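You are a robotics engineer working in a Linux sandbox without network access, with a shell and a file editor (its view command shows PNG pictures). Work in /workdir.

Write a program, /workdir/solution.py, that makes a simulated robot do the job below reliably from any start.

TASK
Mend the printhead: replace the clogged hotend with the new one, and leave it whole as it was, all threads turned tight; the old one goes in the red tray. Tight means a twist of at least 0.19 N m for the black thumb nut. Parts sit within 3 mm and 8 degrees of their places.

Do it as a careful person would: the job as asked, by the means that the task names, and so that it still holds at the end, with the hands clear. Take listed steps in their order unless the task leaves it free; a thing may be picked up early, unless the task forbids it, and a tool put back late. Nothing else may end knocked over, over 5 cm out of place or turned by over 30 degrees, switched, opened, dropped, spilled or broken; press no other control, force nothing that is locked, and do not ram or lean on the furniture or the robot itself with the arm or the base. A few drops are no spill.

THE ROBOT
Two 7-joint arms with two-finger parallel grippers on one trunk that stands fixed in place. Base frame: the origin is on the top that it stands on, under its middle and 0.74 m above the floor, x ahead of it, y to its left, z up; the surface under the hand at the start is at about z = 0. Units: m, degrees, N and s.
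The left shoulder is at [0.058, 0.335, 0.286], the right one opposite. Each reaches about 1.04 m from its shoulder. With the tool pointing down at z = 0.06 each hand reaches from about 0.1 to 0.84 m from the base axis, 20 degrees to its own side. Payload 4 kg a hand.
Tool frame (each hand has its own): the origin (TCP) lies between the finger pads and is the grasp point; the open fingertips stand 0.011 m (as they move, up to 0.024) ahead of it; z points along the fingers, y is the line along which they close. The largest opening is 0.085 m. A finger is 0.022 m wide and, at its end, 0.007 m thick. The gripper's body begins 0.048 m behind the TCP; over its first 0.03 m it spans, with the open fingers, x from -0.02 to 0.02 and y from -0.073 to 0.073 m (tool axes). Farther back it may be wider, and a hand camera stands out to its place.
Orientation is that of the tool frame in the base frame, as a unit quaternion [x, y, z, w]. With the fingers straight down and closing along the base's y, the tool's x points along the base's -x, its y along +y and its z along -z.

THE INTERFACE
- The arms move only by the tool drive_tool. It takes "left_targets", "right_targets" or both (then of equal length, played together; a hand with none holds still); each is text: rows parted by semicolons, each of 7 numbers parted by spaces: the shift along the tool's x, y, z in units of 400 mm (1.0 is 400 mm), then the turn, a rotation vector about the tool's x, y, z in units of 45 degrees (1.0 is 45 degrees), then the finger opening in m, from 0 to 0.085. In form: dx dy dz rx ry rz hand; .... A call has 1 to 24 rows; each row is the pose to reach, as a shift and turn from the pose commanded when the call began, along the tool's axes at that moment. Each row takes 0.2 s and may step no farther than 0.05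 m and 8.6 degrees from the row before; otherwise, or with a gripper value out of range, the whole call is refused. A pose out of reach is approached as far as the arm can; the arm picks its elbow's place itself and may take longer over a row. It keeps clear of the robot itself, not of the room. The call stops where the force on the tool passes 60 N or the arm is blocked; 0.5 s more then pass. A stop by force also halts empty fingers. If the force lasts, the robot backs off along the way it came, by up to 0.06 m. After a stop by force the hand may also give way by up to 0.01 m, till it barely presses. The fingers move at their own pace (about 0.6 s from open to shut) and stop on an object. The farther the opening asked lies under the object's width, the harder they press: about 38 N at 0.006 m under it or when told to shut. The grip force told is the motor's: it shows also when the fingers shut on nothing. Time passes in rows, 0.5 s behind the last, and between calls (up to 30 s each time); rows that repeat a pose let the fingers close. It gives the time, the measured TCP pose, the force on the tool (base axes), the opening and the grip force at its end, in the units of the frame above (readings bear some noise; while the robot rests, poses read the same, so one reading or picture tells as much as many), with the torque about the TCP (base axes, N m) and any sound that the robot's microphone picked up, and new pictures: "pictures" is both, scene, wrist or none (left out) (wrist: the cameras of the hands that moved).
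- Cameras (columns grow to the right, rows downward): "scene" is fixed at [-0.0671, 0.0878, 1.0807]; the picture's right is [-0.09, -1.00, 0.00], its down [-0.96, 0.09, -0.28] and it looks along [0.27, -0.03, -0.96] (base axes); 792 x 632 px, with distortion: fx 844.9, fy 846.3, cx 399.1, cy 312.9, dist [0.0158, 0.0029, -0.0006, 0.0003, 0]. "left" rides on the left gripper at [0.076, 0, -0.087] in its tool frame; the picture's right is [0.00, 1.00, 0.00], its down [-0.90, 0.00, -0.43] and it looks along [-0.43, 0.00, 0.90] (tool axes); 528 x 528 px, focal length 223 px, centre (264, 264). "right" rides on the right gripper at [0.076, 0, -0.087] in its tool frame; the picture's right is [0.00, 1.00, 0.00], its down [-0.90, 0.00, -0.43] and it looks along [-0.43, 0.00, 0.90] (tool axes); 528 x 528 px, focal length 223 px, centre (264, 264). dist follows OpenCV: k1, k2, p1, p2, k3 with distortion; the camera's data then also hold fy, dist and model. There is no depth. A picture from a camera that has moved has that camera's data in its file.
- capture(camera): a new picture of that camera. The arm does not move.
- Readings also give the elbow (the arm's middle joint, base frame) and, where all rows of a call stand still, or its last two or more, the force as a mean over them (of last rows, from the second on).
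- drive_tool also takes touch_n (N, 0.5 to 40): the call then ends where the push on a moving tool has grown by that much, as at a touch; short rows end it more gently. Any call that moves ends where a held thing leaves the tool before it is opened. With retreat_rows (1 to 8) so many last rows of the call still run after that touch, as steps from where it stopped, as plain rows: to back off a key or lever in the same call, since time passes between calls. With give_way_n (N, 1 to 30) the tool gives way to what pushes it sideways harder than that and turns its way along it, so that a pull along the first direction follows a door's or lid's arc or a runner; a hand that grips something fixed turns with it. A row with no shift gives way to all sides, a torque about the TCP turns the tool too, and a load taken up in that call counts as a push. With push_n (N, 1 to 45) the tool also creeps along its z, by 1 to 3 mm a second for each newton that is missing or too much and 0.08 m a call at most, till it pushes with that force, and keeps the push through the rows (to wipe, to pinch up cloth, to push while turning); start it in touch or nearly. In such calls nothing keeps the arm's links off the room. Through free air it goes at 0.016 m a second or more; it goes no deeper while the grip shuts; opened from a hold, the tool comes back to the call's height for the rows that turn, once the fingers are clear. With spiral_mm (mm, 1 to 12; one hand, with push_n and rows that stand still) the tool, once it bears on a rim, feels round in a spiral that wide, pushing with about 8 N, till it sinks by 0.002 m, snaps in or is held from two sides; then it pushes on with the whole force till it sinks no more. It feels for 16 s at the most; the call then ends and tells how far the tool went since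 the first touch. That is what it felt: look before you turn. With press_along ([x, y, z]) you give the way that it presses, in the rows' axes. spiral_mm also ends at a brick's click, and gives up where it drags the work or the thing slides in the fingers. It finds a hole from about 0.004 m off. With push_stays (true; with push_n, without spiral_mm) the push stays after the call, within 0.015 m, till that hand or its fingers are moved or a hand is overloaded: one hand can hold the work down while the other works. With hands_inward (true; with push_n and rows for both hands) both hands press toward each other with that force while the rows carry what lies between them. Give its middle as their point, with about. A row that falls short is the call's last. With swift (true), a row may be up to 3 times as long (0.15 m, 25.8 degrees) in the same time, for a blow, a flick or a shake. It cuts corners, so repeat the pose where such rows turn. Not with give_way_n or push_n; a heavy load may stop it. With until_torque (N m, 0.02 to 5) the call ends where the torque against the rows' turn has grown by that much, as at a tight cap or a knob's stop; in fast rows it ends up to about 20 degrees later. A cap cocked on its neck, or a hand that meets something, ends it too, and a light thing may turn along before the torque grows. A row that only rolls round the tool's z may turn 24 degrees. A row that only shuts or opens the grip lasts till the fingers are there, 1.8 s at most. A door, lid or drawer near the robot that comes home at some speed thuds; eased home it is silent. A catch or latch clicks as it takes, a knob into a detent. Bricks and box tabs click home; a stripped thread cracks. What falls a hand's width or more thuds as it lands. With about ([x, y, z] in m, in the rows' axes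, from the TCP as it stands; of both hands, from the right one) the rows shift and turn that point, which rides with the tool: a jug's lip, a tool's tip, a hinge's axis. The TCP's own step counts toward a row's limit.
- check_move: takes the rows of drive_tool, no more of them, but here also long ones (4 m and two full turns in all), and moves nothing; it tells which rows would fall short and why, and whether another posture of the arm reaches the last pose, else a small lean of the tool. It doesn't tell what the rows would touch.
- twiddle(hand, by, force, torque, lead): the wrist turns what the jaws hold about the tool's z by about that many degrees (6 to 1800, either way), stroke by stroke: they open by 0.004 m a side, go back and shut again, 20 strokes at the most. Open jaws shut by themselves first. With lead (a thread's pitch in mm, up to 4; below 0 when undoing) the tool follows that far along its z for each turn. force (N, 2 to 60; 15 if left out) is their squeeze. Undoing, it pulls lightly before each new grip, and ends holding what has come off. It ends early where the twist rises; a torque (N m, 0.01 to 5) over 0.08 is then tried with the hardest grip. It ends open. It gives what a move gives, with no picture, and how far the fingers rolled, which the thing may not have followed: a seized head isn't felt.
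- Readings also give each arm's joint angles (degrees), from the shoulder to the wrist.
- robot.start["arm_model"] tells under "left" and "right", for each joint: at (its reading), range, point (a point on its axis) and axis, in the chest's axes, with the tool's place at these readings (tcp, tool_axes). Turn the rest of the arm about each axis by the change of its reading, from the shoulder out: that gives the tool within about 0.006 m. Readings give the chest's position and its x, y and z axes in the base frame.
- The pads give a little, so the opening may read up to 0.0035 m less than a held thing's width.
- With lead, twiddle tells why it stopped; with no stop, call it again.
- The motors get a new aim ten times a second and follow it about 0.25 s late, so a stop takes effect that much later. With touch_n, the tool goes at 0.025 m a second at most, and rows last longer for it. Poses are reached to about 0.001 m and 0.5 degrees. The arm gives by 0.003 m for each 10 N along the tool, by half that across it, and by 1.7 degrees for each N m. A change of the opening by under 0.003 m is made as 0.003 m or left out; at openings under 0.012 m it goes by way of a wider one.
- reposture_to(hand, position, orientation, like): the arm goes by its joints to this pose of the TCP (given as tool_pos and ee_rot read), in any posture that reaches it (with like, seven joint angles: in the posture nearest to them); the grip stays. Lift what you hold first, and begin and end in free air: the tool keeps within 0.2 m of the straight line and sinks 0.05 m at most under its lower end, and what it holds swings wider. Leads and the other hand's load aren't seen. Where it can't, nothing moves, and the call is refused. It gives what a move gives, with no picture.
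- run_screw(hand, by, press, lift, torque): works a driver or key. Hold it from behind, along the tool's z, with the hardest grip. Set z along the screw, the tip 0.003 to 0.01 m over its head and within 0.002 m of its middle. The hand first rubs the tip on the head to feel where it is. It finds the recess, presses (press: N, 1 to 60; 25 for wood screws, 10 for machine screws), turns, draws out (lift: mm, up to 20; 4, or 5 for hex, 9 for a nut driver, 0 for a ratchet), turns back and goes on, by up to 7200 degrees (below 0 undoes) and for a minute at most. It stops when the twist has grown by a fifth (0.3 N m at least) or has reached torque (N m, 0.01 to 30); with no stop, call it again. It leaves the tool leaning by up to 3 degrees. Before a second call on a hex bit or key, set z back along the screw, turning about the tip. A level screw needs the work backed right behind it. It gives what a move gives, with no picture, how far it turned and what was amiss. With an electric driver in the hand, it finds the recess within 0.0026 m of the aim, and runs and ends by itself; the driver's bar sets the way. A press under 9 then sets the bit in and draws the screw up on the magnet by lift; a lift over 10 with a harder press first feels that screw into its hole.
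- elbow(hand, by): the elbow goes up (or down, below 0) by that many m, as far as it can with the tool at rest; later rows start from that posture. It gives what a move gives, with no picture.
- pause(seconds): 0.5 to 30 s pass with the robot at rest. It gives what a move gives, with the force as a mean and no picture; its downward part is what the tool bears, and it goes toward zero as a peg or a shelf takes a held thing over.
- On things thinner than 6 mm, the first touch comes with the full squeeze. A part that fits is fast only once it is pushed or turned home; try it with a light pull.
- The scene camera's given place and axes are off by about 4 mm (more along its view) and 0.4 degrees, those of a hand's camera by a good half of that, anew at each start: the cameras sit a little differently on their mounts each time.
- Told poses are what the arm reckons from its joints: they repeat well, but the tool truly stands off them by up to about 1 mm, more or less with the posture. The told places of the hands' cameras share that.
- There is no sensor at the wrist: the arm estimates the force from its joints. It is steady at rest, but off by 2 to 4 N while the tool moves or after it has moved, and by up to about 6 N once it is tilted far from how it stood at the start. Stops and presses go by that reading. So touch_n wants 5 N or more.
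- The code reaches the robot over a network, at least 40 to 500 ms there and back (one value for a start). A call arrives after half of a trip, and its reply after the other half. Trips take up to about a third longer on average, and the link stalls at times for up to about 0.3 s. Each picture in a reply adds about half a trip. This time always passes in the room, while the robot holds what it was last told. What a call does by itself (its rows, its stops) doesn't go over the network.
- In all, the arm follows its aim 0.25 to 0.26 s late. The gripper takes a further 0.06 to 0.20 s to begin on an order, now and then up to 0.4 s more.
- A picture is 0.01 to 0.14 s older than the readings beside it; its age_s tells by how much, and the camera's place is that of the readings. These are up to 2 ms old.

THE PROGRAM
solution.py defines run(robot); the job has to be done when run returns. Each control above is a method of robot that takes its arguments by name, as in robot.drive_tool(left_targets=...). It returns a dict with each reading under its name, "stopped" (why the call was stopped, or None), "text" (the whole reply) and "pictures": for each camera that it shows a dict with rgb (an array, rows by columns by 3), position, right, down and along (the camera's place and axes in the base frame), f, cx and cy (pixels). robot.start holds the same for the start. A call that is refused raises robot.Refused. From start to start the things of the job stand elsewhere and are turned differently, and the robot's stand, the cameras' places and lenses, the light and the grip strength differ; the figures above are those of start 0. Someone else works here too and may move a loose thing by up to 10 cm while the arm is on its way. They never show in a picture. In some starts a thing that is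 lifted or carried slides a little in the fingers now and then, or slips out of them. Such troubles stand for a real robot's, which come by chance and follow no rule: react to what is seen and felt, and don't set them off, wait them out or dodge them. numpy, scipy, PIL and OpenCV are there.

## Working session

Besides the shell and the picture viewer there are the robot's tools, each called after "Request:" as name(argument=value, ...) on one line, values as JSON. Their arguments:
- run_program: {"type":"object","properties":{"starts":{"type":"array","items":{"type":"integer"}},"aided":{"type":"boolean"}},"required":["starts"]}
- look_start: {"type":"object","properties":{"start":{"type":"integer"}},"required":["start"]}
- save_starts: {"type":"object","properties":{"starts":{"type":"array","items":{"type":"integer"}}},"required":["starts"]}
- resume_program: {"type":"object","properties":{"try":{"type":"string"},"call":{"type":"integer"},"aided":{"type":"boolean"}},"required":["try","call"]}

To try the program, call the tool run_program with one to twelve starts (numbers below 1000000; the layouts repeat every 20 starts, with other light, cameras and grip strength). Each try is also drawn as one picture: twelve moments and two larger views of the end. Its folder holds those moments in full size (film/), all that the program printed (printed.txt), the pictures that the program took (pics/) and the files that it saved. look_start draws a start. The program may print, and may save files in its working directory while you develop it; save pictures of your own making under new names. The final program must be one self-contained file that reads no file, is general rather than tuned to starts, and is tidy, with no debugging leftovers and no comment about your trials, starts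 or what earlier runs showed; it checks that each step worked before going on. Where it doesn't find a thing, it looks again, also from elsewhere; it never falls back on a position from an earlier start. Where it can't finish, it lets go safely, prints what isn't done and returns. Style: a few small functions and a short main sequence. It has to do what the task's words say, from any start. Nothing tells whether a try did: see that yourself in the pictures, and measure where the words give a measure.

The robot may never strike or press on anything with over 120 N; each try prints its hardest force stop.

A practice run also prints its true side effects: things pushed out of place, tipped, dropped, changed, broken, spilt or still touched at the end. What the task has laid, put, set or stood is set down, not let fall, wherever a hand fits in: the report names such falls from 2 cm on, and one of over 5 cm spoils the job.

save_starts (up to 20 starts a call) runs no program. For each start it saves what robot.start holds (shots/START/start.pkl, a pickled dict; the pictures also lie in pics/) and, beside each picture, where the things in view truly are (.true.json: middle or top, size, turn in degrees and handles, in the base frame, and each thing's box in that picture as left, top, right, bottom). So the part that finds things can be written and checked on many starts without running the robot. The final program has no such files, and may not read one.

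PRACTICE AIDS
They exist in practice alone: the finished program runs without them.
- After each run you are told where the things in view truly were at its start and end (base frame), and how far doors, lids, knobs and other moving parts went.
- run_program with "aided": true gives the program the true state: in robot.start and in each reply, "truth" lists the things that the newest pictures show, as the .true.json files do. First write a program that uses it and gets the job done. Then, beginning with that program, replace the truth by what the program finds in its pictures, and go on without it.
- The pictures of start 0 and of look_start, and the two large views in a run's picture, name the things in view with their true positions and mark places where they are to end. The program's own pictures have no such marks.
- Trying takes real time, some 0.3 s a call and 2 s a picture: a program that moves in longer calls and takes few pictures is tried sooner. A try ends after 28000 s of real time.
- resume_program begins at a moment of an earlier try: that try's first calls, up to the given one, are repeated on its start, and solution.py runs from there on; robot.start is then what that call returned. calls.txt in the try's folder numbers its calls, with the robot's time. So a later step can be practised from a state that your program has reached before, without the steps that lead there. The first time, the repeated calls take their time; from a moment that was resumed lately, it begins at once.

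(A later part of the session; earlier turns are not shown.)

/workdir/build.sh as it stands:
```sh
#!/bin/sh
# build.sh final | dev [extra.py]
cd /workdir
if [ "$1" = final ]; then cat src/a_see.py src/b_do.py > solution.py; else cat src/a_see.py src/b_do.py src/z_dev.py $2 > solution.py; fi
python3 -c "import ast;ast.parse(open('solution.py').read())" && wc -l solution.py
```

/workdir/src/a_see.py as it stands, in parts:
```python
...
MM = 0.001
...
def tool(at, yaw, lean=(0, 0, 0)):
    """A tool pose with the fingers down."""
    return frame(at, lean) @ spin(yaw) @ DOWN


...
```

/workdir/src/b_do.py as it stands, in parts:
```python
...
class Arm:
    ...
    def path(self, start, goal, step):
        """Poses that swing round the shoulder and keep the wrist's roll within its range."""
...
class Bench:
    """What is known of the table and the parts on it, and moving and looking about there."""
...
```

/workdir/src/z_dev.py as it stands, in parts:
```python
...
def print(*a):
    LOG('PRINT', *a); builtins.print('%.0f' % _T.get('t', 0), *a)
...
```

Request:
run_program(starts=[3,8,18], aided=true)

```text
start 3: the program ran to its end; ended at 1558 s after 480 calls; force stops 0; side effects: none; picture: runs/012_start3/film.png
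truly, at the start (base frame, m): new hotend middle [0.405, -0.187, 0.011], turned -145.0 degrees; fan cover middle [0.233, -0.05, 0.046], turned -45.0 degrees; black thumb nut middle [0.197, -0.013, 0.069], turned -45.0 degrees; black thumb nut middle [0.27, -0.086, 0.069], turned -45.0 degrees; clogged hotend middle [0.233, -0.05, 0.037], turned -45.0 degrees; head scrap top [0.488, -0.29, 0.004], turned -45.0 degrees; leaflet middle [0.464, 0.085, 0.133], turned -57.0 degrees; red tray middle [0.488, -0.29, 0.014], turned -45.0 degrees
truly, at the end (base frame, m): new hotend middle [0.405, -0.187, 0.011], turned -145.0 degrees; fan cover middle [0.233, -0.05, 0.046], turned -45.0 degrees; black thumb nut middle [0.197, -0.013, 0.069], turned 9.0 degrees; black thumb nut middle [0.27, -0.086, 0.069], turned -45.0 degrees; clogged hotend middle [0.233, -0.05, 0.037], turned -45.0 degrees; head scrap top [0.488, -0.29, 0.004], turned -45.0 degrees; leaflet middle [0.464, 0.085, 0.133], turned -57.0 degrees; red tray middle [0.488, -0.29, 0.014], turned -45.0 degrees
455 Trouble: the arm was held up on its way.
460 Trouble: the arm was held up on its way.
546 Trouble: the arm was held up on its way.
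547 Trouble: the arm was held up on its way.
548 Trouble: the arm was held up on its way.
550 Trouble: the arm was held up on its way.
551 Trouble: the arm was held up on its way.
552 Trouble: the arm was held up on its way.
554 Trouble: the arm was held up on its way.
555 Trouble: the arm was held up on its way.
556 Trouble: the arm was held up on its way.
557 Trouble: the arm was held up on its way.
559 Trouble: the arm was held up on its way.
560 Trouble: the arm was held up on its way.
561 Trouble: the arm was held up on its way.
563 Trouble: the arm was held up on its way.
564 Trouble: the arm was held up on its way.
565 Trouble: the arm was held up on its way.
567 Trouble: the arm was held up on its way.
568 Trouble: the arm was held up on its way.
569 Trouble: the arm was held up on its way.
571 Trouble: the arm was held up on its way.
572 Trouble: the arm was held up on its way.
573 Trouble: the arm was held up on its way.
575 Trouble: the arm was held up on its way.
586 Trouble: the thumb nut left the fingers.
642 Trouble: the arm was held up on its way.
1052 Trouble: the arm was held up on its way.
1287 Trouble: the thumb nut has shifted in the fingers.

start 8: the program ran to its end; ended at 1410 s after 415 calls; force stops 0; side effects: none; picture: runs/012_start8/film.png
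truly, at the start (base frame, m): new hotend middle [0.277, 0.017, 0.011], turned -10.0 degrees; fan cover middle [0.28, 0.2, 0.046], turned -90.0 degrees; black thumb nut middle [0.28, 0.252, 0.069], turned -90.0 degrees; black thumb nut middle [0.28, 0.148, 0.069], turned -90.0 degrees; clogged hotend middle [0.279, 0.2, 0.037], turned -90.0 degrees; head scrap top [0.29, -0.15, 0.004], turned -90.0 degrees; red tray middle [0.29, -0.15, 0.014], turned -90.0 degrees; leaflet middle [0.52, 0.278, 0.133], turned -86.0 degrees; magnifying glass middle [0.63, 0.72, 0.009], turned -75.0 degrees
truly, at the end (base frame, m): new hotend middle [0.277, 0.017, 0.011], turned -10.0 degrees; fan cover middle [0.28, 0.2, 0.046], turned -90.0 degrees; black thumb nut middle [0.28, 0.252, 0.069], turned 87.0 degrees; black thumb nut middle [0.28, 0.148, 0.069], turned -90.0 degrees; clogged hotend middle [0.279, 0.2, 0.037], turned -90.0 degrees; leaflet middle [0.52, 0.278, 0.133], turned -86.0 degrees; red tray middle [0.29, -0.15, 0.014], turned -90.0 degrees
580 Trouble: the arm was held up on its way.
582 Trouble: the arm was held up on its way.
976 Trouble: the arm was held up on its way.
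980 Trouble: the arm was held up on its way.
984 Trouble: the arm was held up on its way.
987 Trouble: the arm was held up on its way.
993 Trouble: the arm was held up on its way.
997 Trouble: the arm was held up on its way.
1064 Trouble: the arm was held up on its way.

start 18: the program ran to its end; ended at 7122 s after 1925 calls; force stops 2, the hardest at 81 N; side effects: head nut0 on the floor; head nut1 is still touched; picture: runs/012_start18/film.png
truly, at the start (base frame, m): new hotend middle [0.227, -0.239, 0.011], turned -80.0 degrees; fan cover middle [0.233, -0.049, 0.046], turned -45.0 degrees; black thumb nut middle [0.197, -0.013, 0.069], turned -45.0 degrees; black thumb nut middle [0.27, -0.086, 0.069], turned -45.0 degrees; clogged hotend middle [0.233, -0.05, 0.037], turned -45.0 degrees; head scrap top [0.427, -0.211, 0.004], turned -155.0 degrees; leaflet middle [0.44, 0.071, 0.133], turned -40.0 degrees; red tray middle [0.427, -0.211, 0.014], turned -155.0 degrees
truly, at the end (base frame, m): new hotend middle [0.227, -0.239, 0.011], turned -80.0 degrees; fan cover middle [0.233, -0.05, 0.046], turned -45.0 degrees; black thumb nut middle [0.27, -0.086, 0.069], turned 106.0 degrees; clogged hotend middle [0.233, -0.05, 0.037], turned -45.0 degrees; head scrap top [0.427, -0.211, 0.004], turned -155.0 degrees; leaflet middle [0.44, 0.071, 0.133], turned -40.0 degrees; red tray middle [0.427, -0.211, 0.014], turned -155.0 degrees
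p on its way.
768 Trouble: the arm was held up on its way.
771 Trouble: the thumb nut is not where it should be.
778 Trouble: the arm was held up on its way.
1024 Trouble: the fingers cannot get at the thumb nut.
1148 Trouble: the thumb nut is not where it should be.
1330 Trouble: the thumb nut is not where it should be.
1403 Trouble: the arm was held up on its way.
1566 Trouble: the thumb nut is nowhere to be seen.
1706 Trouble: the thumb nut is not where it should be.
1932 Trouble: the thumb nut is nowhere to be seen.
2124 Trouble: the fingers cannot get at the thumb nut.
2268 Trouble: the fingers cannot get at the thumb nut.
2376 Trouble: the fingers cannot get at the thumb nut.
2549 Trouble: the thumb nut is nowhere to be seen.
2720 Trouble: the arm was held up on its way.
2752 Trouble: the arm was held up on its way.
2789 Trouble: the arm was held up on its way.
2821 Trouble: the arm was held up on its way.
2852 Trouble: the thumb nut is not where it should be.
3058 Trouble: the thumb nut is nowhere to be seen.
3266 Trouble: the thumb nut is nowhere to be seen.
3346 Trouble: the arm was held up on its way.
3382 Trouble: the arm was held up on its way.
3609 Trouble: the thumb nut is nowhere to be seen.
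3821 Trouble: the thumb nut is nowhere to be seen.
3993 Trouble: the arm was held up on its way.
4024 Trouble: the arm was held up on its way.
4094 Trouble: the thumb nut is not where it should be.
4168 Trouble: the fingers cannot get at the thumb nut.
4427 Trouble: the thumb nut is not where it should be.
4584 Trouble: the thumb nut is not where it should be.
4793 Trouble: the thumb nut is nowhere to be seen.
4875 Trouble: the thumb nut is not where it should be.
5072 Trouble: the thumb nut is not where it should be.
5262 Trouble: the thumb nut is not where it should be.
5417 Trouble: the arm was held up on its way.
5487 Trouble: the arm was held up on its way.
5701 Trouble: the thumb nut is not where it should be.
5774 Trouble: the arm was held up on its way.
5944 Trouble: the thumb nut is nowhere to be seen.
6164 Trouble: the fingers cannot get at the thumb nut.
6385 Trouble: the thumb nut is nowhere to be seen.
6514 Trouble: the thumb nut is not where it should be.
6617 Trouble: the fingers cannot get at the thumb nut.
6860 Trouble: the thumb nut is nowhere to be seen.
7073 Trouble: the arm was held up on its way.
7088 Trouble: the arm was held up on its way.
7105 Trouble: the arm was held up on its way.
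7122 Trouble: the arm was held up on its way.
```

```bash
cd /workdir && for s in 3 8; do dev/lg 012_start$s 400 1600 'measure NUT|  down|TOSS|shifted' | cut -c1-120; done; dev/lg 012_start18 400 1600 'measure NUT|  down|TOSS|PRINT|limit' | uniq -f1 | cut -c1-130
```

```text
 444.1 down (170.0 85.0 7.1 y-150 t0.0) lean 0 cpu 0.1
 478.3 PRACTICE TOSS
 530.7 measure NUT [113, 115, 117] (171.8 196.1 7.0 y81 t180.0) m0.92 TRUE [172. 196. 7.] y-66 t180
 583.0 down (175.0 190.0 16.0 y95 t81.8) lean 50 cpu 0.1
 631.9 measure NUT [163, 165, 167] (205.9 146.5 7.2 y142 t180.0) m0.90 TRUE [206. 146. 7.] y-7 t180
 657.9 down (205.0 145.0 15.6 y79 t88.1) lean 50 cpu 0.0
 688.2 measure NUT [186, 188, 190] (204.6 146.1 12.6 y-105 t88.7) m0.89 TRUE [205. 146. 13.] y76 t90
 704.9 down (205.0 145.0 11.8 y-135 t10.2) lean 56 cpu 0.0
 737.4 measure NUT [207, 209, 211] (204.5 146.4 7.1 y140 t0.0) m0.90 TRUE [205. 146. 7.] y110 t0
 761.2 PRACTICE TOSS
 804.4 measure NUT [233, 235, 237] (166.3 137.0 12.6 y-111 t89.2) m0.88 TRUE [167. 137. 13.] y69 t90
 822.6 down (165.0 135.0 8.6 y-150 t0.0) lean 42 cpu 0.0
 853.1 measure NUT [254, 256, 258] (165.1 136.6 6.8 y155 t0.0) m0.89 TRUE [166. 136. 7.] y101 t0
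 874.5 PRACTICE TOSS
 917.0 measure NUT [280, 282, 284] (38.1 83.3 6.9 y-128 t180.0) m0.90 TRUE [39. 83. 7.] y75 t180
 934.5 down (110.0 155.0 15.6 y-77 t82.1) lean 50 cpu 0.1
 973.7 measure NUT [303, 305, 307] (111.7 156.2 12.5 y-92 t89.2) m0.88 TRUE [112. 156. 13.] y88 t90
 991.0 down (110.0 155.0 9.8 y60 t0.0) lean 54 cpu 0.1
1029.0 measure NUT [326, 328, 330] (106.9 155.3 6.9 y69 t0.0) m0.91 TRUE [107. 155. 7.] y138 t0
1051.5 down (110.0 155.0 7.1 y15 t0.0) lean 0 cpu 0.0
1084.3 measure NUT [349, 351, 353] (108.4 155.5 6.9 y159 t0.0) m0.91 TRUE [109. 155. 7.] y84 t0
1106.2 PRACTICE TOSS
1153.0 measure NUT [377, 379, 381] (98.0 131.7 7.1 y-143 t180.0) m0.92 TRUE [ 99. 131. 7.] y-172 t180
1172.2 down (110.0 155.0 16.6 y77 t81.9) lean 50 cpu 0.1
1207.3 measure NUT [398, 400, 402] (111.1 153.5 12.5 y-105 t89.3) m0.92 TRUE [112. 153. 13.] y-105 t90
1225.0 down (110.0 155.0 10.2 y60 t4.1) lean 56 cpu 0.0
1264.2 measure NUT [421, 423, 425] (108.4 155.7 7.0 y158 t0.0) m0.92 TRUE [109. 155. 7.] y-46 t0
1286.7 PRINT Trouble: the thumb nut has shifted in the fingers.
1289.0 down (170.0 85.0 7.1 y-120 t0.0) lean 0 cpu 0.0
1317.6 measure NUT [445, 447, 449] (171.0 86.0 6.9 y150 t0.0) m0.89 TRUE [172. 86. 7.] y-33 t0
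1557.8 measure NUT [476, 478, 480] (195.9 -12.5 68.7 y132 t0.0) m0.88 TRUE [197. -13. 69.] y9 t0
 403.1 down (165.0 180.0 7.1 y-0 t0.0) lean 0 cpu 0.1
 437.3 measure NUT [78, 80, 82] (166.7 179.6 7.5 y139 t0.0) m0.90 TRUE [166. 181. 7.] y178 t0
 457.8 PRACTICE TOSS
 498.6 measure NUT [104, 106, 108] (93.0 145.6 7.8 y153 t0.0) m0.90 TRUE [ 92. 147. 7.] y178 t0
 518.3 PRACTICE TOSS
 559.6 measure NUT [130, 132, 134] (87.5 176.4 7.7 y-28 t180.0) m0.90 TRUE [ 87. 177. 7.] y165 t180
 576.1 down (110.0 155.0 15.7 y-113 t82.2) lean 50 cpu 0.1
 579.7 down (110.0 155.0 15.7 y-98 t82.2) lean 50 cpu 0.0
 581.6 down (110.0 155.0 15.7 y-113 t82.2) lean 50 cpu 0.1
 612.3 measure NUT [153, 155, 157] (114.1 157.0 12.9 y76 t88.3) m0.88 TRUE [113. 158. 12.] y74 t90
 629.3 down (115.0 155.0 9.9 y-60 t0.0) lean 54 cpu 0.0
 668.3 measure NUT [176, 178, 180] (112.6 153.9 7.7 y146 t0.0) m0.89 TRUE [112. 155. 7.] y15 t0
 689.6 PRACTICE TOSS
 733.8 measure NUT [202, 204, 206] (90.9 136.8 7.3 y139 t0.0) m0.89 TRUE [ 90. 138. 7.] y38 t0
 753.8 PRACTICE TOSS
 794.6 measure NUT [228, 230, 232] (127.4 137.7 13.3 y-145 t87.9) m0.87 TRUE [126. 139. 13.] y36 t90
 816.5 down (130.0 140.0 13.4 y45 t0.0) lean 42 cpu 0.0
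 846.2 measure NUT [250, 252, 254] (129.1 135.7 7.6 y144 t0.0) m0.90 TRUE [128. 137. 7.] y59 t0
 866.1 PRACTICE TOSS
 906.6 measure NUT [276, 278, 280] (154.5 98.0 7.5 y143 t180.0) m0.90 TRUE [154. 99. 7.] y-17 t180
 925.4 down (160.0 105.0 16.0 y121 t82.1) lean 50 cpu 0.1
 962.6 measure NUT [299, 301, 303] (159.7 105.6 13.2 y28 t90.6) m0.84 TRUE [159. 107. 13.] y28 t90
1007.5 down (160.0 105.0 12.1 y46 t15.8) lean 56 cpu 0.0
1042.3 measure NUT [331, 333, 335] (159.2 103.1 7.6 y148 t0.0) m0.90 TRUE [158. 104. 7.] y-29 t0
1064.1 down (135.0 135.0 7.1 y-45 t0.0) lean 0 cpu 0.0
1095.2 measure NUT [353, 355, 357] (136.5 134.7 7.6 y139 t0.0) m0.92 TRUE [136. 136. 7.] y-27 t0
1118.1 PRACTICE TOSS
1161.5 measure NUT [379, 381, 383] (97.8 200.9 7.4 y-34 t0.0) m0.90 TRUE [ 97. 202. 7.] y-32 t0
1410.2 measure NUT [411, 413, 415] (281.0 251.2 69.3 y142 t0.0) m0.84 TRUE [280. 252. 69.] y87 t0
 412.7 down (150.0 -125.0 7.1 y165 t0.0) lean 0 cpu 0.0
 454.7 measure NUT [80, 82, 84] (149.3 -124.6 7.5 y-130 t0.0) m0.92 TRUE [ 149. -126. 7.] y169 t0
 476.4 PRACTICE TOSS
 520.3 measure NUT [106, 108, 110] (152.7 -208.8 7.5 y117 t180.0) m0.94 TRUE [ 153. -210. 7.] y3 t180
 532.5 PRINT Trouble: the arm was held up on its way.
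 546.3 down (170.0 -185.0 15.9 y-91 t81.8) lean 50 cpu 0.1
 579.7 measure NUT [128, 130, 132] (177.1 -181.8 13.0 y-104 t90.1) m0.69 TRUE [ 173. -182. 13.] y-104 t90
 594.6 PRINT Trouble: the thumb nut is not where it should be.
 639.4 measure NUT [150, 152, 154] (173.3 -180.7 13.1 y-104 t90.0) m0.84 TRUE [ 173. -182. 13.] y-104 t90
 656.6 down (170.0 -180.0 12.2 y30 t0.0) lean 48 cpu 0.1
 688.5 measure NUT [171, 173, 175] (171.7 -176.0 7.7 y12 t0.0) m0.90 TRUE [ 172. -177. 7.] y-123 t0
 709.7 PRACTICE TOSS
 751.7 measure NUT [197, 199, 201] (297.2 -87.4 5.1 y-131 t70.3) m0.53 TRUE [270. -86. 69.] y-45 t0
 765.7 PRINT Trouble: the arm was held up on its way.
 771.4 PRINT Trouble: the thumb nut is not where it should be.
 778.2 PRINT Trouble: the arm was held up on its way.
 876.1 measure NUT [237, 239, 241] (234.4 -647.1 56.5 y-164 t20.2) m0.11 TRUE [270. -86. 69.] y44 t0
 931.6 measure NUT [254, 256, 258] (297.3 -74.4 9.2 y154 t180.0) m0.48 TRUE [270. -86. 69.] y44 t0
 967.6 measure NUT [262, 264, 266] (182.2 -563.4 -2.7 y162 t114.0) m0.18 TRUE [270. -86. 69.] y44 t0
1024.2 measure NUT [279, 281, 283] (292.1 -85.1 9.8 y-83 t0.0) m0.60 TRUE [270. -86. 69.] y44 t0
1024.2 PRINT Trouble: the fingers cannot get at the thumb nut.
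1120.5 measure NUT [300, 302, 304] (295.3 -76.6 10.5 y155 t167.7) m0.55 TRUE [270. -86. 69.] y44 t0
1148.1 PRINT Trouble: the thumb nut is not where it should be.
1218.5 measure NUT [327, 329, 331] (301.2 -77.6 17.6 y45 t106.8) m0.39 TRUE [270. -86. 69.] y44 t0
1252.1 measure NUT [336, 338, 340] (292.0 -85.2 10.1 y-69 t0.0) m0.59 TRUE [270. -86. 69.] y44 t0
1329.8 PRINT Trouble: the thumb nut is not where it should be.
1385.8 measure NUT [361, 363, 365] (141.1 -532.2 21.8 y138 t81.0) m0.13 TRUE [270. -86. 69.] y44 t0
1403.0 PRINT Trouble: the arm was held up on its way.
1471.3 measure NUT [387, 389, 391] (300.2 -74.7 15.3 y-172 t119.0) m0.41 TRUE [270. -86. 69.] y44 t0
1508.0 measure NUT [397, 399, 401] (312.7 -713.3 32.2 y131 t74.0) m0.15 TRUE [270. -86. 69.] y44 t0
1565.8 measure NUT [413, 415, 417] (331.9 -717.1 -8.3 y142 t122.8) m0.21 TRUE [270. -86. 69.] y44 t0
1565.8 PRINT Trouble: the thumb nut is nowhere to be seen.
```

```bash
cd /workdir && for s in 3 8 18; do grep -B1 'held up' runs/012_start$s/log.txt | grep driv | sed -e 's/  */ /g' | awk 'NR<=2 || NR%6==0' | head -7 | cut -c1-230; done
```

```text
 454.9 #85 driv r 15 [168.8 84.3 228.4] F [-1 -1 0] w34.0 g0 j [ 39 77 -120 95 72 117 176] right hand out of reach, approached as far as the arm can: row 8 (row 8: joint 6, 7 at its end (1 is at the shoulder); short by 0.023 m and
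 459.6 #89 driv r 9 [166.9 83.3 221.6] F [ 0 -1 1] w34.0 g0 j [ 39 77 -119 96 73 117 176] right hand out of reach, approached as far as the arm can: row 3 (row 3: joint 6, 7 at its end (1 is at the shoulder); short by 0.017 m and 
 549.7 #125 driv r 4 [135.3 177.6 54.7] F [ 1 -1 2] w34.8 g0 j [ 93 51 -20 112 89 59 -153] right hand out of reach, approached as far as the arm can: row 2 (row 2: the arm would meet the robot's body; short by 0.004 m and 4.0 degr
 557.4 #131 driv r 5 [135.3 177.8 58.5] F [0 1 1] w34.8 g0 j [ 93 50 -20 112 89 59 -153] right hand out of reach, approached as far as the arm can: row 2 (row 2: the arm would meet the robot's body; short by 0.004 m and 4.0 degree
 565.4 #137 driv r 24 [135.5 177.8 60.4] F [0 1 1] w34.8 g0 j [ 92 50 -20 112 88 59 -152] right hand out of reach, approached as far as the arm can: row 2 (row 2: the arm would meet the robot's body; short by 0.003 m and 5.0 degre
 573.4 #143 driv r 14 [135.5 177.8 60.4] F [0 1 1] w34.8 g0 j [ 92 50 -20 112 88 59 -152] right hand out of reach, approached as far as the arm can: row 2 (row 2: the arm would meet the robot's body; short by 0.003 m and 5.0 degre
 579.7 #143 driv r 18 [ 94.6 169.5 49.2] F [0 1 1] w24.8 g32 j [ 77 54 -23 77 23 68 76] right hand out of reach, approached as far as the arm can: row 10 (row 10: the arm would meet the other arm; short by 0.001 m and 3.0 degrees)
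 581.6 #144 driv r 9 [ 91.9 160.3 43.8] F [0 2 0] w24.8 g32 j [101 53 -7 88 42 63 46] right hand out of reach, approached as far as the arm can: row 6 (row 6: the arm would meet the robot's body; short by 0.001 m and 3.0 degrees)
 987.4 #311 driv r 15 [142.9 130.5 78.4] F [ 0 1 -1] w35.2 g0 j [94 52 9 76 9 75 26] right hand out of reach, approached as far as the arm can: row 15 (row 15: the arm would meet the other arm; short by 0.011 m and 0.0 degrees)
 532.5 #113 driv l 24 [ 120.9 -204.5 336.7] F [2 1 0] w35.3 g0 j [ 112 34 14 67 31 86 -108] left hand out of reach, approached as far as the arm can: row 20 (row 20: the arm would meet the robot's body; short by 0.01 m and 6.0 deg
 765.7 #204 driv l 22 [288.4 -93.1 88.6] F [-11 -14 22] w41.2 g15 j [ 80 34 27 111 -34 30 11]
2720.5 #740 driv r 6 [296.5 -91.5 97.1] F [-7 -8 48] w38.1 g12 j [ 63 25 25 124 -20 37 -71]
3992.8 #1065 driv r 8 [292.4 -96.6 91.5] F [-6 -8 32] w40.0 g10 j [ 38 25 -8 124 5 33 82] stops so far: 1, the hardest at 81 N
7088.1 #1923 driv r 4 [280.9 -50.3 93.9] F [ 0 -2 29] w35.7 g4 j [ 52 33 22 114 -36 54 -31] stops so far: 2, the hardest at 81 N
```

```bash
cd /workdir && awk '$1>=150 && $1<=460' runs/012_start3/log.txt | grep -E '#|REFU|grip w|take_off' | sed -e 's/  */ /g' -e 's/F \[[^]]*\]//' | cut -c1-150 | tail -36; grep -h check_move runs/*/calls.txt | head -3
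```

```text
 170.3 #50 repo r 1 [ 490. -289.9 147.5]  w85.3 g0 j [ -2 28 -10 103 6 50 -6]
 177.2 #52 repo r 1 [ 490. -289.9 147. ]  w85.3 g0 j [ -2 28 -11 103 7 50 -121]
 185.3 #54 driv r 20 [234.6 -50.1 279.7]  w85.3 g0 j [ 28 7 -34 106 4 69 -120]
 186.6 #55 repo r 1 [234.9 -50.1 279.7]  w85.3 g0 j [ 33 7 -28 106 3 69 -119]
 193.6 #57 repo r 1 [235.1 -49.8 279.5]  w85.3 g0 j [ 44 6 -15 106 2 68 -1]
 200.4 #59 repo r 1 [235.1 -49.7 280.2]  w85.3 g0 j [ 39 6 -21 106 2 69 112]
 210.8 #61 driv r 15 [ 404.8 -185.8 82.2]  w85.3 g0 j [ 19 29 -4 118 4 33 112]
 212.6 #62 repo r 1 [ 404.3 -185. 81.8]  w85.3 g0 j [ 4 32 -26 118 24 36 92]
 219.1 #64 repo r 1 [ 404.7 -185. 81.8]  w85.3 g0 j [ 10 30 -18 118 16 34 -15]
 225.1 #66 repo r 1 [ 405.1 -184.5 82.3]  w85.3 g0 j [ 24 29 1 118 -1 33 -113]
 225.1 take_off thumb nut
 231.4 #68 driv l 2 [236.9 298. 399.9]  w85.3 g0 j [ 32 -20 13 104 4 95 106]
 231.4 grip w25 askew 0 lean 0 bite [-0. -0. 16.5] cpu 0.2
 232.7 #69 driv r 1 [ 405.1 -184.7 84.7]  w85.3 g0 j [ 24 28 1 118 -1 33 -113]
 233.9 #70 driv r 1 [ 405. -184.7 84.6]  w35.6 g0 j [ 24 28 1 118 -1 33 -113]
 238.9 #71 driv r 22 [197.7 -11.9 132.5]  w35.6 g0 j [ 34 27 -44 119 26 44 -34]
 238.9 grip w25 askew 0 lean 0 bite [-0. -0. 16.5] cpu 0.2
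 240.7 #73 driv r 3 [196.1 -12.7 112.5]  w35.6 g0 j [ 36 29 -42 120 30 41 -35]
 244.3 #75 driv r 13 touch_n=7 [195.3 -12.4 86.6]  w35.6 g0 j [ 38 32 -39 122 34 37 -37]
 245.8 #76 driv r 1 [196.3 -13.3 87.9]  w24.4 g44 j [ 38 32 -39 122 34 37 -36]
 322.0 #77 twid r 1 by=-1800 [196.6 -11.9 89.7]  w37.2 g0 j [ 19 55 -78 121 63 63 164] fingers rolled: -950.0 strokes: 6
 391.4 #78 twid r 1 by=-1800 [196.8 -12.3 91.3]  w36.0 g0 j [ 20 53 -76 121 61 62 166] fingers rolled: -720.0 strokes: 5
 442.3 #79 twid r 1 by=-1800 [197.2 -12.5 97.3]  w24.0 g45 j [ 20 52 -76 120 60 62 166] fingers rolled: -540.0 strokes: 4 stopped: it has come off its
 444.1 #80 driv r 6 touch_n=10 [197.3 -12.1 103. ]  w24.0 g44 j [ 20 51 -77 120 59 63 167]
 447.3 #81 driv r 12 [169.5 85.5 39.4]  w24.0 g45 j [ 33 78 -87 108 80 83 175]
 450.2 #82 driv r 11 touch_n=7 [170.3 85.1 24.5]  w24.0 g44 j [ 33 79 -85 108 81 82 175] stopped in row 11 (right hand): TOUCH
 451.2 #83 driv r 1 [170.3 85.1 24.4]  w34.0 g0 j [ 33 79 -85 108 81 82 175]
 452.6 #84 driv r 4 [169.7 84.7 59.2]  w34.0 g0 j [ 33 78 -90 107 78 86 175]
 454.9 #85 driv r 15 [168.8 84.3 228.4]  w34.0 g0 j [ 39 77 -120 95 72 117 176] right hand out of reach, approached as far as the arm can: row 8 (row 
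 454.9 take_off thumb nut
 456.5 #86 driv l 4 [228.5 391. 400. ]  w85.3 g0 j [ 21 -22 23 105 8 96 97]
 456.5 grip w25 askew 0 lean 0 bite [ 0. 0. 16.5] cpu 0.2
 457.6 #87 driv r 1 [168.8 84.4 228.1]  w34.0 g0 j [ 39 77 -120 95 72 117 176]
 458.4 #88 driv r 1 [168.8 84.4 228.1]  w34.0 g0 j [ 39 77 -120 95 72 117 176]
 459.6 #89 driv r 9 [166.9 83.3 221.6]  w34.0 g0 j [ 39 77 -119 96 73 117 176] right hand out of reach, approached as far as the arm can: row 3 (row 3
 459.6 grip w25 askew 0 lean 0 bite [ 0. 0. 16.5] cpu 0.2
17 23.8 s check_move
17 30.2 s check_move
18 30.9 s check_move
```

```bash
cd /workdir && cat > src/x_chk.py <<'E'
def MAIN(robot):
    bench = Bench(robot); arm = bench.arm
    for at, yaw, lean in (((.3, 0, .1), 0, (0, 0, 0)), ((.135, .178, .05), 0, (0, -48, 0)), ((.135, .178, .05), 180, (0, 48, 0)), ((.9, .178, .05), 180, (0, 48, 0))):
        poses = np.array(arm.path(arm.aim, tool(at, yaw, lean), 0.04)); poses = poses[np.linspace(0, len(poses) - 1, 8).astype(int)]
        steps = inv(arm.aim) @ poses
        turns = Rotation.from_matrix(steps[:, :3, :3]).as_rotvec(degrees=True)
        rows = np.c_[steps[:, :3, 3] / 0.4, turns / 45, [arm.opening * MM] * len(steps)]
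        t = _time.time()
        r = robot.check_move(right_targets="; ".join(" ".join(f"{value:.6f}" for value in row) for row in rows))
        print(round(_time.time() - t, 1), {k: str(v)[:600] for k, v in r.items()})
E
./build.sh dev src/x_chk.py
```

```text
1208 solution.py
```

Request:
run_program(starts=[3], aided=true)

```text
start 3: the program ran to its end; ended at 0 s after 4 calls; force stops 0; side effects: none; picture: runs/013_start3/film.png
truly, at the start (base frame, m): new hotend middle [0.405, -0.187, 0.011], turned -145.0 degrees; fan cover middle [0.233, -0.05, 0.046], turned -45.0 degrees; black thumb nut middle [0.197, -0.013, 0.069], turned -45.0 degrees; black thumb nut middle [0.27, -0.086, 0.069], turned -45.0 degrees; clogged hotend middle [0.233, -0.05, 0.037], turned -45.0 degrees; head scrap top [0.488, -0.29, 0.004], turned -45.0 degrees; leaflet middle [0.464, 0.085, 0.133], turned -57.0 degrees; red tray middle [0.488, -0.29, 0.014], turned -45.0 degrees
truly, at the end (base frame, m): new hotend middle [0.405, -0.187, 0.011], turned -145.0 degrees; fan cover middle [0.233, -0.05, 0.046], turned -45.0 degrees; black thumb nut middle [0.197, -0.013, 0.069], turned -45.0 degrees; black thumb nut middle [0.27, -0.086, 0.069], turned -45.0 degrees; clogged hotend middle [0.233, -0.05, 0.037], turned -45.0 degrees; head scrap top [0.488, -0.29, 0.004], turned -45.0 degrees; leaflet middle [0.464, 0.085, 0.133], turned -57.0 degrees; red tray middle [0.488, -0.29, 0.014], turned -45.0 degrees
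3, -0.05, 0.046], 'size': [0.122, 0.04, 0.04], 'yaw': -45.0, 'tilt': 0, 'foot_top_z': [0.026, 0.066]}, {'name': 'black thumb nut', 'centre': [0.197, -0.013, 0.069], 'size': [0.025, 0.025, 0.014], 'yaw': -45.0, 'tilt': 0, 'foot_top_z': [0.062, 0.076]}, {'name': 'black thumb nut', 'centre': [0.27, -0.086, 0.069], 'size': [0.025, 0.025, 0.014], 'yaw': -45.0, 'tilt': 0, 'foot_top_z': [0.062, 0.076]}, {'name': 'clogged h", 'pictures': '{}'}
0 1.5 {'stopped': 'None', 'text': 'right hand would fall short: row 4, 5, 6, 7, 8 (row 4: the arm would meet the other arm; short by 0.042 m and 12.0 degrees; another posture of the arm reaches the last pose)', 'right hand would fall short': 'row 4, 5, 6, 7, 8 (row 4: the arm would meet the other arm; short by 0.042 m and 12.0 degrees; another posture of the arm reaches the last pose)', 'truth': "[{'name': 'new hotend', 'centre': [0.405, -0.187, 0.011], 'size': [0.022, 0.064, 0.022], 'yaw': -145.0, 'tilt': 0, 'foot_top_z': [0.0, 0.022]}, {'name': 'fan cover', 'centre': [0.233, -0.05, 0.046], 'size': [0.122, 0.04, 0.04], 'yaw': -45.0, 'tilt': 0, 'foot_top_z': [0.026, 0.066]}, {'name': 'black thumb nut', 'centre': [0.197, -0.013, 0.069], 'size': [0.025, 0.025, 0.014], 'yaw': -45.0, 'tilt': 0, 'foot_top_z': [0.062, 0.076]}, {'name': 'black thumb nut', 'centre': [0.27, -0.086, 0.069], 'size': [0.025, 0.025, 0.014], 'yaw': -45.0, 'tilt': 0, 'foot_top_z': [0.062, 0.076]}, {'name': 'clogged h", 'pictures': '{}'}
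0 0.5 {'stopped': 'None', 'text': 'right hand would fall short: row 4, 5, 6, 7, 8 (row 4: joint 6 at its end (1 is at the shoulder); short by 0.047 m and 12.0 degrees; no clear posture reaches the last pose from here)', 'right hand would fall short': 'row 4, 5, 6, 7, 8 (row 4: joint 6 at its end (1 is at the shoulder); short by 0.047 m and 12.0 degrees; no clear posture reaches the last pose from here)', 'truth': "[{'name': 'new hotend', 'centre': [0.405, -0.187, 0.011], 'size': [0.022, 0.064, 0.022], 'yaw': -145.0, 'tilt': 0, 'foot_top_z': [0.0, 0.022]}, {'name': 'fan cover', 'centre': [0.233, -0.05, 0.046], 'size': [0.122, 0.04, 0.04], 'yaw': -45.0, 'tilt': 0, 'foot_top_z': [0.026, 0.066]}, {'name': 'black thumb nut', 'centre': [0.197, -0.013, 0.069], 'size': [0.025, 0.025, 0.014], 'yaw': -45.0, 'tilt': 0, 'foot_top_z': [0.062, 0.076]}, {'name': 'black thumb nut', 'centre': [0.27, -0.086, 0.069], 'size': [0.025, 0.025, 0.014], 'yaw': -45.0, 'tilt': 0, 'foot_top_z': [0.062, 0.076]}, {'name': 'clogged h", 'pictures': '{}'}
```

```bash
cd /workdir && for r in 010_start1 010_start6 010_start9 011_start7 011_start19 012_start3 012_start18; do awk '/twid/ && prev !~ /twid/ {print prev; print} /#/ {prev=$0}' runs/$r/log.txt | sed -e 's/  */ /g' -e 's/^ *[0-9.]* #[0-9]* //' -e 's/\[[^]]*\] F \[[^]]*\] w[0-9.]* g[0-9]*//' | cut -c1-90 | paste - - | head -4; done
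```

```text
driv l 1  j [ 58 29 -14 118 12 34 86]	twid l 1 by=-1800  j [ 100 33 44 120 -34 41 -138] fingers rolled: -810.0 strokes: 5
driv l 1  j [ 52 38 -17 99 15 45 14]	twid l 1 by=-1800  j [ 90 41 42 101 -34 51 -172] fingers rolled: -950.0 strokes: 6
driv l 1  j [ 37 35 -44 118 36 41 75]	twid l 1 by=1800  j [ 23 52 -72 116 59 60 163] fingers rolled: 830.0 strokes: 6
driv l 1  j [ 35 45 -45 99 38 53 77]	twid l 1 by=1800  j [ 27 55 -64 98 54 63 165] fingers rolled: 820.0 strokes: 6
driv r 1  j [ 81 63 30 46 -27 76 25]	twid r 1 by=-1800  j [ 62 64 -28 45 26 76 152] fingers rolled: -870.0 strokes: 6
driv r 1  j [ 62 48 -10 76 9 57 32]	twid r 1 by=-1800  j [ 43 58 -52 75 46 68 158] fingers rolled: -870.0 strokes: 6
driv r 1  j [ 67 47 13 79 -11 56 12]	twid r 1 by=-1800  j [ 35 56 -50 78 44 66 163] fingers rolled: -910.0 strokes: 6
driv r 1  j [ 82 38 28 102 -23 46 34]	twid r 1 by=-1800  j [ 28 53 -62 100 53 61 168] fingers rolled: -920.0 strokes: 6
driv r 1  j [ 72 54 6 62 -5 64 -70]	twid r 1 by=-1800  j [ 50 62 -48 62 44 72 163] fingers rolled: -800.0 strokes: 5
driv r 1  j [ 84 45 32 88 -27 55 46]	twid r 1 by=-1800  j [ 38 53 -50 86 44 61 161] fingers rolled: -890.0 strokes: 6
driv r 1  j [ 66 53 -15 67 14 62 -63]	twid r 1 by=-1800  j [ 52 62 -53 66 48 73 158] fingers rolled: -780.0 strokes: 5
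driv r 1  j [ 71 40 2 92 -2 48 -52]	twid r 1 by=-1800  j [ 38 57 -62 90 53 66 165] fingers rolled: -800.0 strokes: 5
driv r 1  j [ 78 51 8 67 -8 62 -105]	twid r 1 by=1800  j [ 87 53 28 68 -24 64 -165] fingers rolled: 790.0 strokes: 5
driv r 1  j [ 64 53 -19 67 17 62 14] stops so far: 2, the hardest at 60 N	twid r 1 by=1800  j [ 65 53 -19 67 17 62 12] stops so far: 2, the hardest at 60 N fingers 
driv r 1  j [ 38 32 -39 122 34 37 -36]	twid r 1 by=-1800  j [ 19 55 -78 121 63 63 164] fingers rolled: -950.0 strokes: 6
driv r 1  j [ 79 25 16 123 -13 33 -96]	twid r 1 by=1800  j [ 100 30 45 124 -33 38 -175] fingers rolled: 820.0 strokes: 6
driv l 1  j [ 52 30 -21 118 18 35 -40]	twid l 1 by=-1800  j [ 96 30 38 120 -30 39 -172] fingers rolled: -900.0 strokes: 6
```

```bash
cd /workdir; grep -l ' elbow' runs/*/calls.txt; grep -h -i -A1 'elbow' runs/00[2-6]*/printed.txt | head -12 | cut -c1-250; grep -n 'elbow' runs/00[2-8]*/solution.py | cut -c1-170 | head
```

```text
runs/006_start0/calls.txt
runs/006_start0/solution.py:54:    a.r=robot.elbow(hand='right',by=0.3); a.log('elbow'); print(a.r['right_elbow'],a.r['right_joint angles'])
runs/006_start0/solution.py:71:    print(a.r['right_elbow'],a.r['right_joint angles'])
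```

```bash
cd /workdir && grep -n -i -B3 -A3 'elbow' runs/006_start0/printed.txt | cut -c1-250 | head -20; ls runs/006_start0; sed -n 50,56p runs/006_start0/solution.py | cut -c1-200; grep -n elbow runs/006_start0/calls.txt; head -c 1500 runs/006_start0/printed.txt
```

```text
calls.txt
film
film.png
log.txt
pics
printed.txt
solution.py
    a.grip(0.033,n=3,push_n=8,spiral_mm=3); a.log('spiral'); show('fan cover')
    a.grip(0.033,n=10,push_n=8,give_way_n=3); a.log('push'); show('fan cover')
    a.grip(0.055); a.move([0.23,0.2,0.13]); show('fan cover')
    a.move(None,down(0))
    a.r=robot.elbow(hand='right',by=0.3); a.log('elbow'); print(a.r['right_elbow'],a.r['right_joint angles'])
    N='black thumb nut'
    P=[0.161,0.04]; S=[0.23,0.148]
213:213 755.6 s elbow
```

```bash
cd /workdir && grep -n -i -B1 -A2 'elbow' runs/006_start0/log.txt | cut -c1-250 | head
```

```text
5-    fan cover [([0.366, -0.08, 0.017], -90.0, 63)]
6:elbow t 755.6 p [0.2296, 0.2004, 0.1259] e [-0.2 -0.1  0.2] F [-0.5, 3.0, 1.8] T [-0.68, -0.14, -0.08] w 0.0548 0.1 j7 96.0 ['right hand out of reach, approached as far as the arm can: row 1']
7-[0.2069, -0.0739, 0.5859] [61.2, 44.9, -20.4, 76.9, 16.5, 61.3, 96.0]
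8-grip t 762.3 p [0.1615, 0.0395, 0.0263] e [-0.3 -0.  -0.5] F [-2.3, 3.9, 1.9] T [-0.74, -0.34, -0.2] w 0.0252 36.9 j7 83.1 []
```

```bash
cd /workdir && awk '$1>740' runs/012_start18/log.txt | grep 'measure NUT' | sed -e 's/.*\] (/(/' -e 's/TRUE.*//' | sort -t m -k2 -r | head -8; for k in TRAY HEAD JIG COVER NUT NEW_HOTEND OLD_HOTEND; do echo -n "$k: "; cat runs/011_start{19,2}/log.txt runs/012_start{3,8}/log.txt | grep " fit $k" | grep -o ' m[01]\.[0-9]*' | sort | awk '{a[NR]=$1} END {print a[1],a[2],a[3],a[4],a[int(NR/4)],a[int(NR/2)],a[NR]}'; done; dev/lg 012_start3 1275 1287 | tail -8
```

```text
(291.4 -86.2 10.6 y-81 t0.0) m0.64 
(290.2 -87.4 9.5 y162 t0.0) m0.62 
(291.6 -85.4 9.8 y-79 t0.0) m0.61 
(290.1 -88.3 14.0 y12 t0.0) m0.61 
(296.6 -84.8 11.5 y75 t72.1) m0.60 
(293.1 -83.9 7.8 y37 t180.0) m0.60 
(292.1 -85.1 9.8 y-83 t0.0) m0.60 
(292.0 -85.2 10.1 y-69 t0.0) m0.59 
TRAY: m0.74 m0.75 m0.80 m0.81 m0.74 m0.75 m0.89
HEAD: m0.83 m0.86 m0.87 m0.89 m0.83 m0.86 m0.89
JIG: m0.84 m0.84 m0.85 m0.86 m0.87 m0.89 m0.91
COVER: m0.86 m0.87 m0.87 m0.87 m0.87 m0.87 m0.89
NUT: m0.19 m0.36 m0.43 m0.57 m0.81 m0.87 m0.93
NEW_HOTEND: m0.61 m0.64 m0.69 m0.69 m0.69 m0.72 m0.84
OLD_HOTEND: m0.72 m0.72 m0.72 m0.73 m0.72 m0.73 m0.81
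1277.5 #430 driv r 15 [107.7 155.4 50.2] F [0 2 2] w35.6 g0
1277.5 fit NUT [431] (108.4 155.6 7.0 y-20 t0.0) -> (108.2 155.7 6.8 y-18 t0.0) m0.87 TRUE [109. 155. 7.] y-46 t0
1281.0 #432 driv r 13 touch_n=7 [108.3 155.6 25.2] F [0 0 2] w35.6 g0
1282.6 #433 driv r 1 [108.2 155.5 25.1] F [0 0 2] w24.0 g44
1286.7 #434 driv r 17 [196.3 -12.7 105.6] F [-1 0 0] w24.0 g34
1286.7 fit NUT [435] (196.3 -12.6 87.2 y-45 t0.1) -> (196.4 -13.0 88.2 y-45 t0.1) m0.19 TRUE [195. -13. 125.] y42 t2
1286.7 PRINT Trouble: the thumb nut has shifted in the fingers.
```

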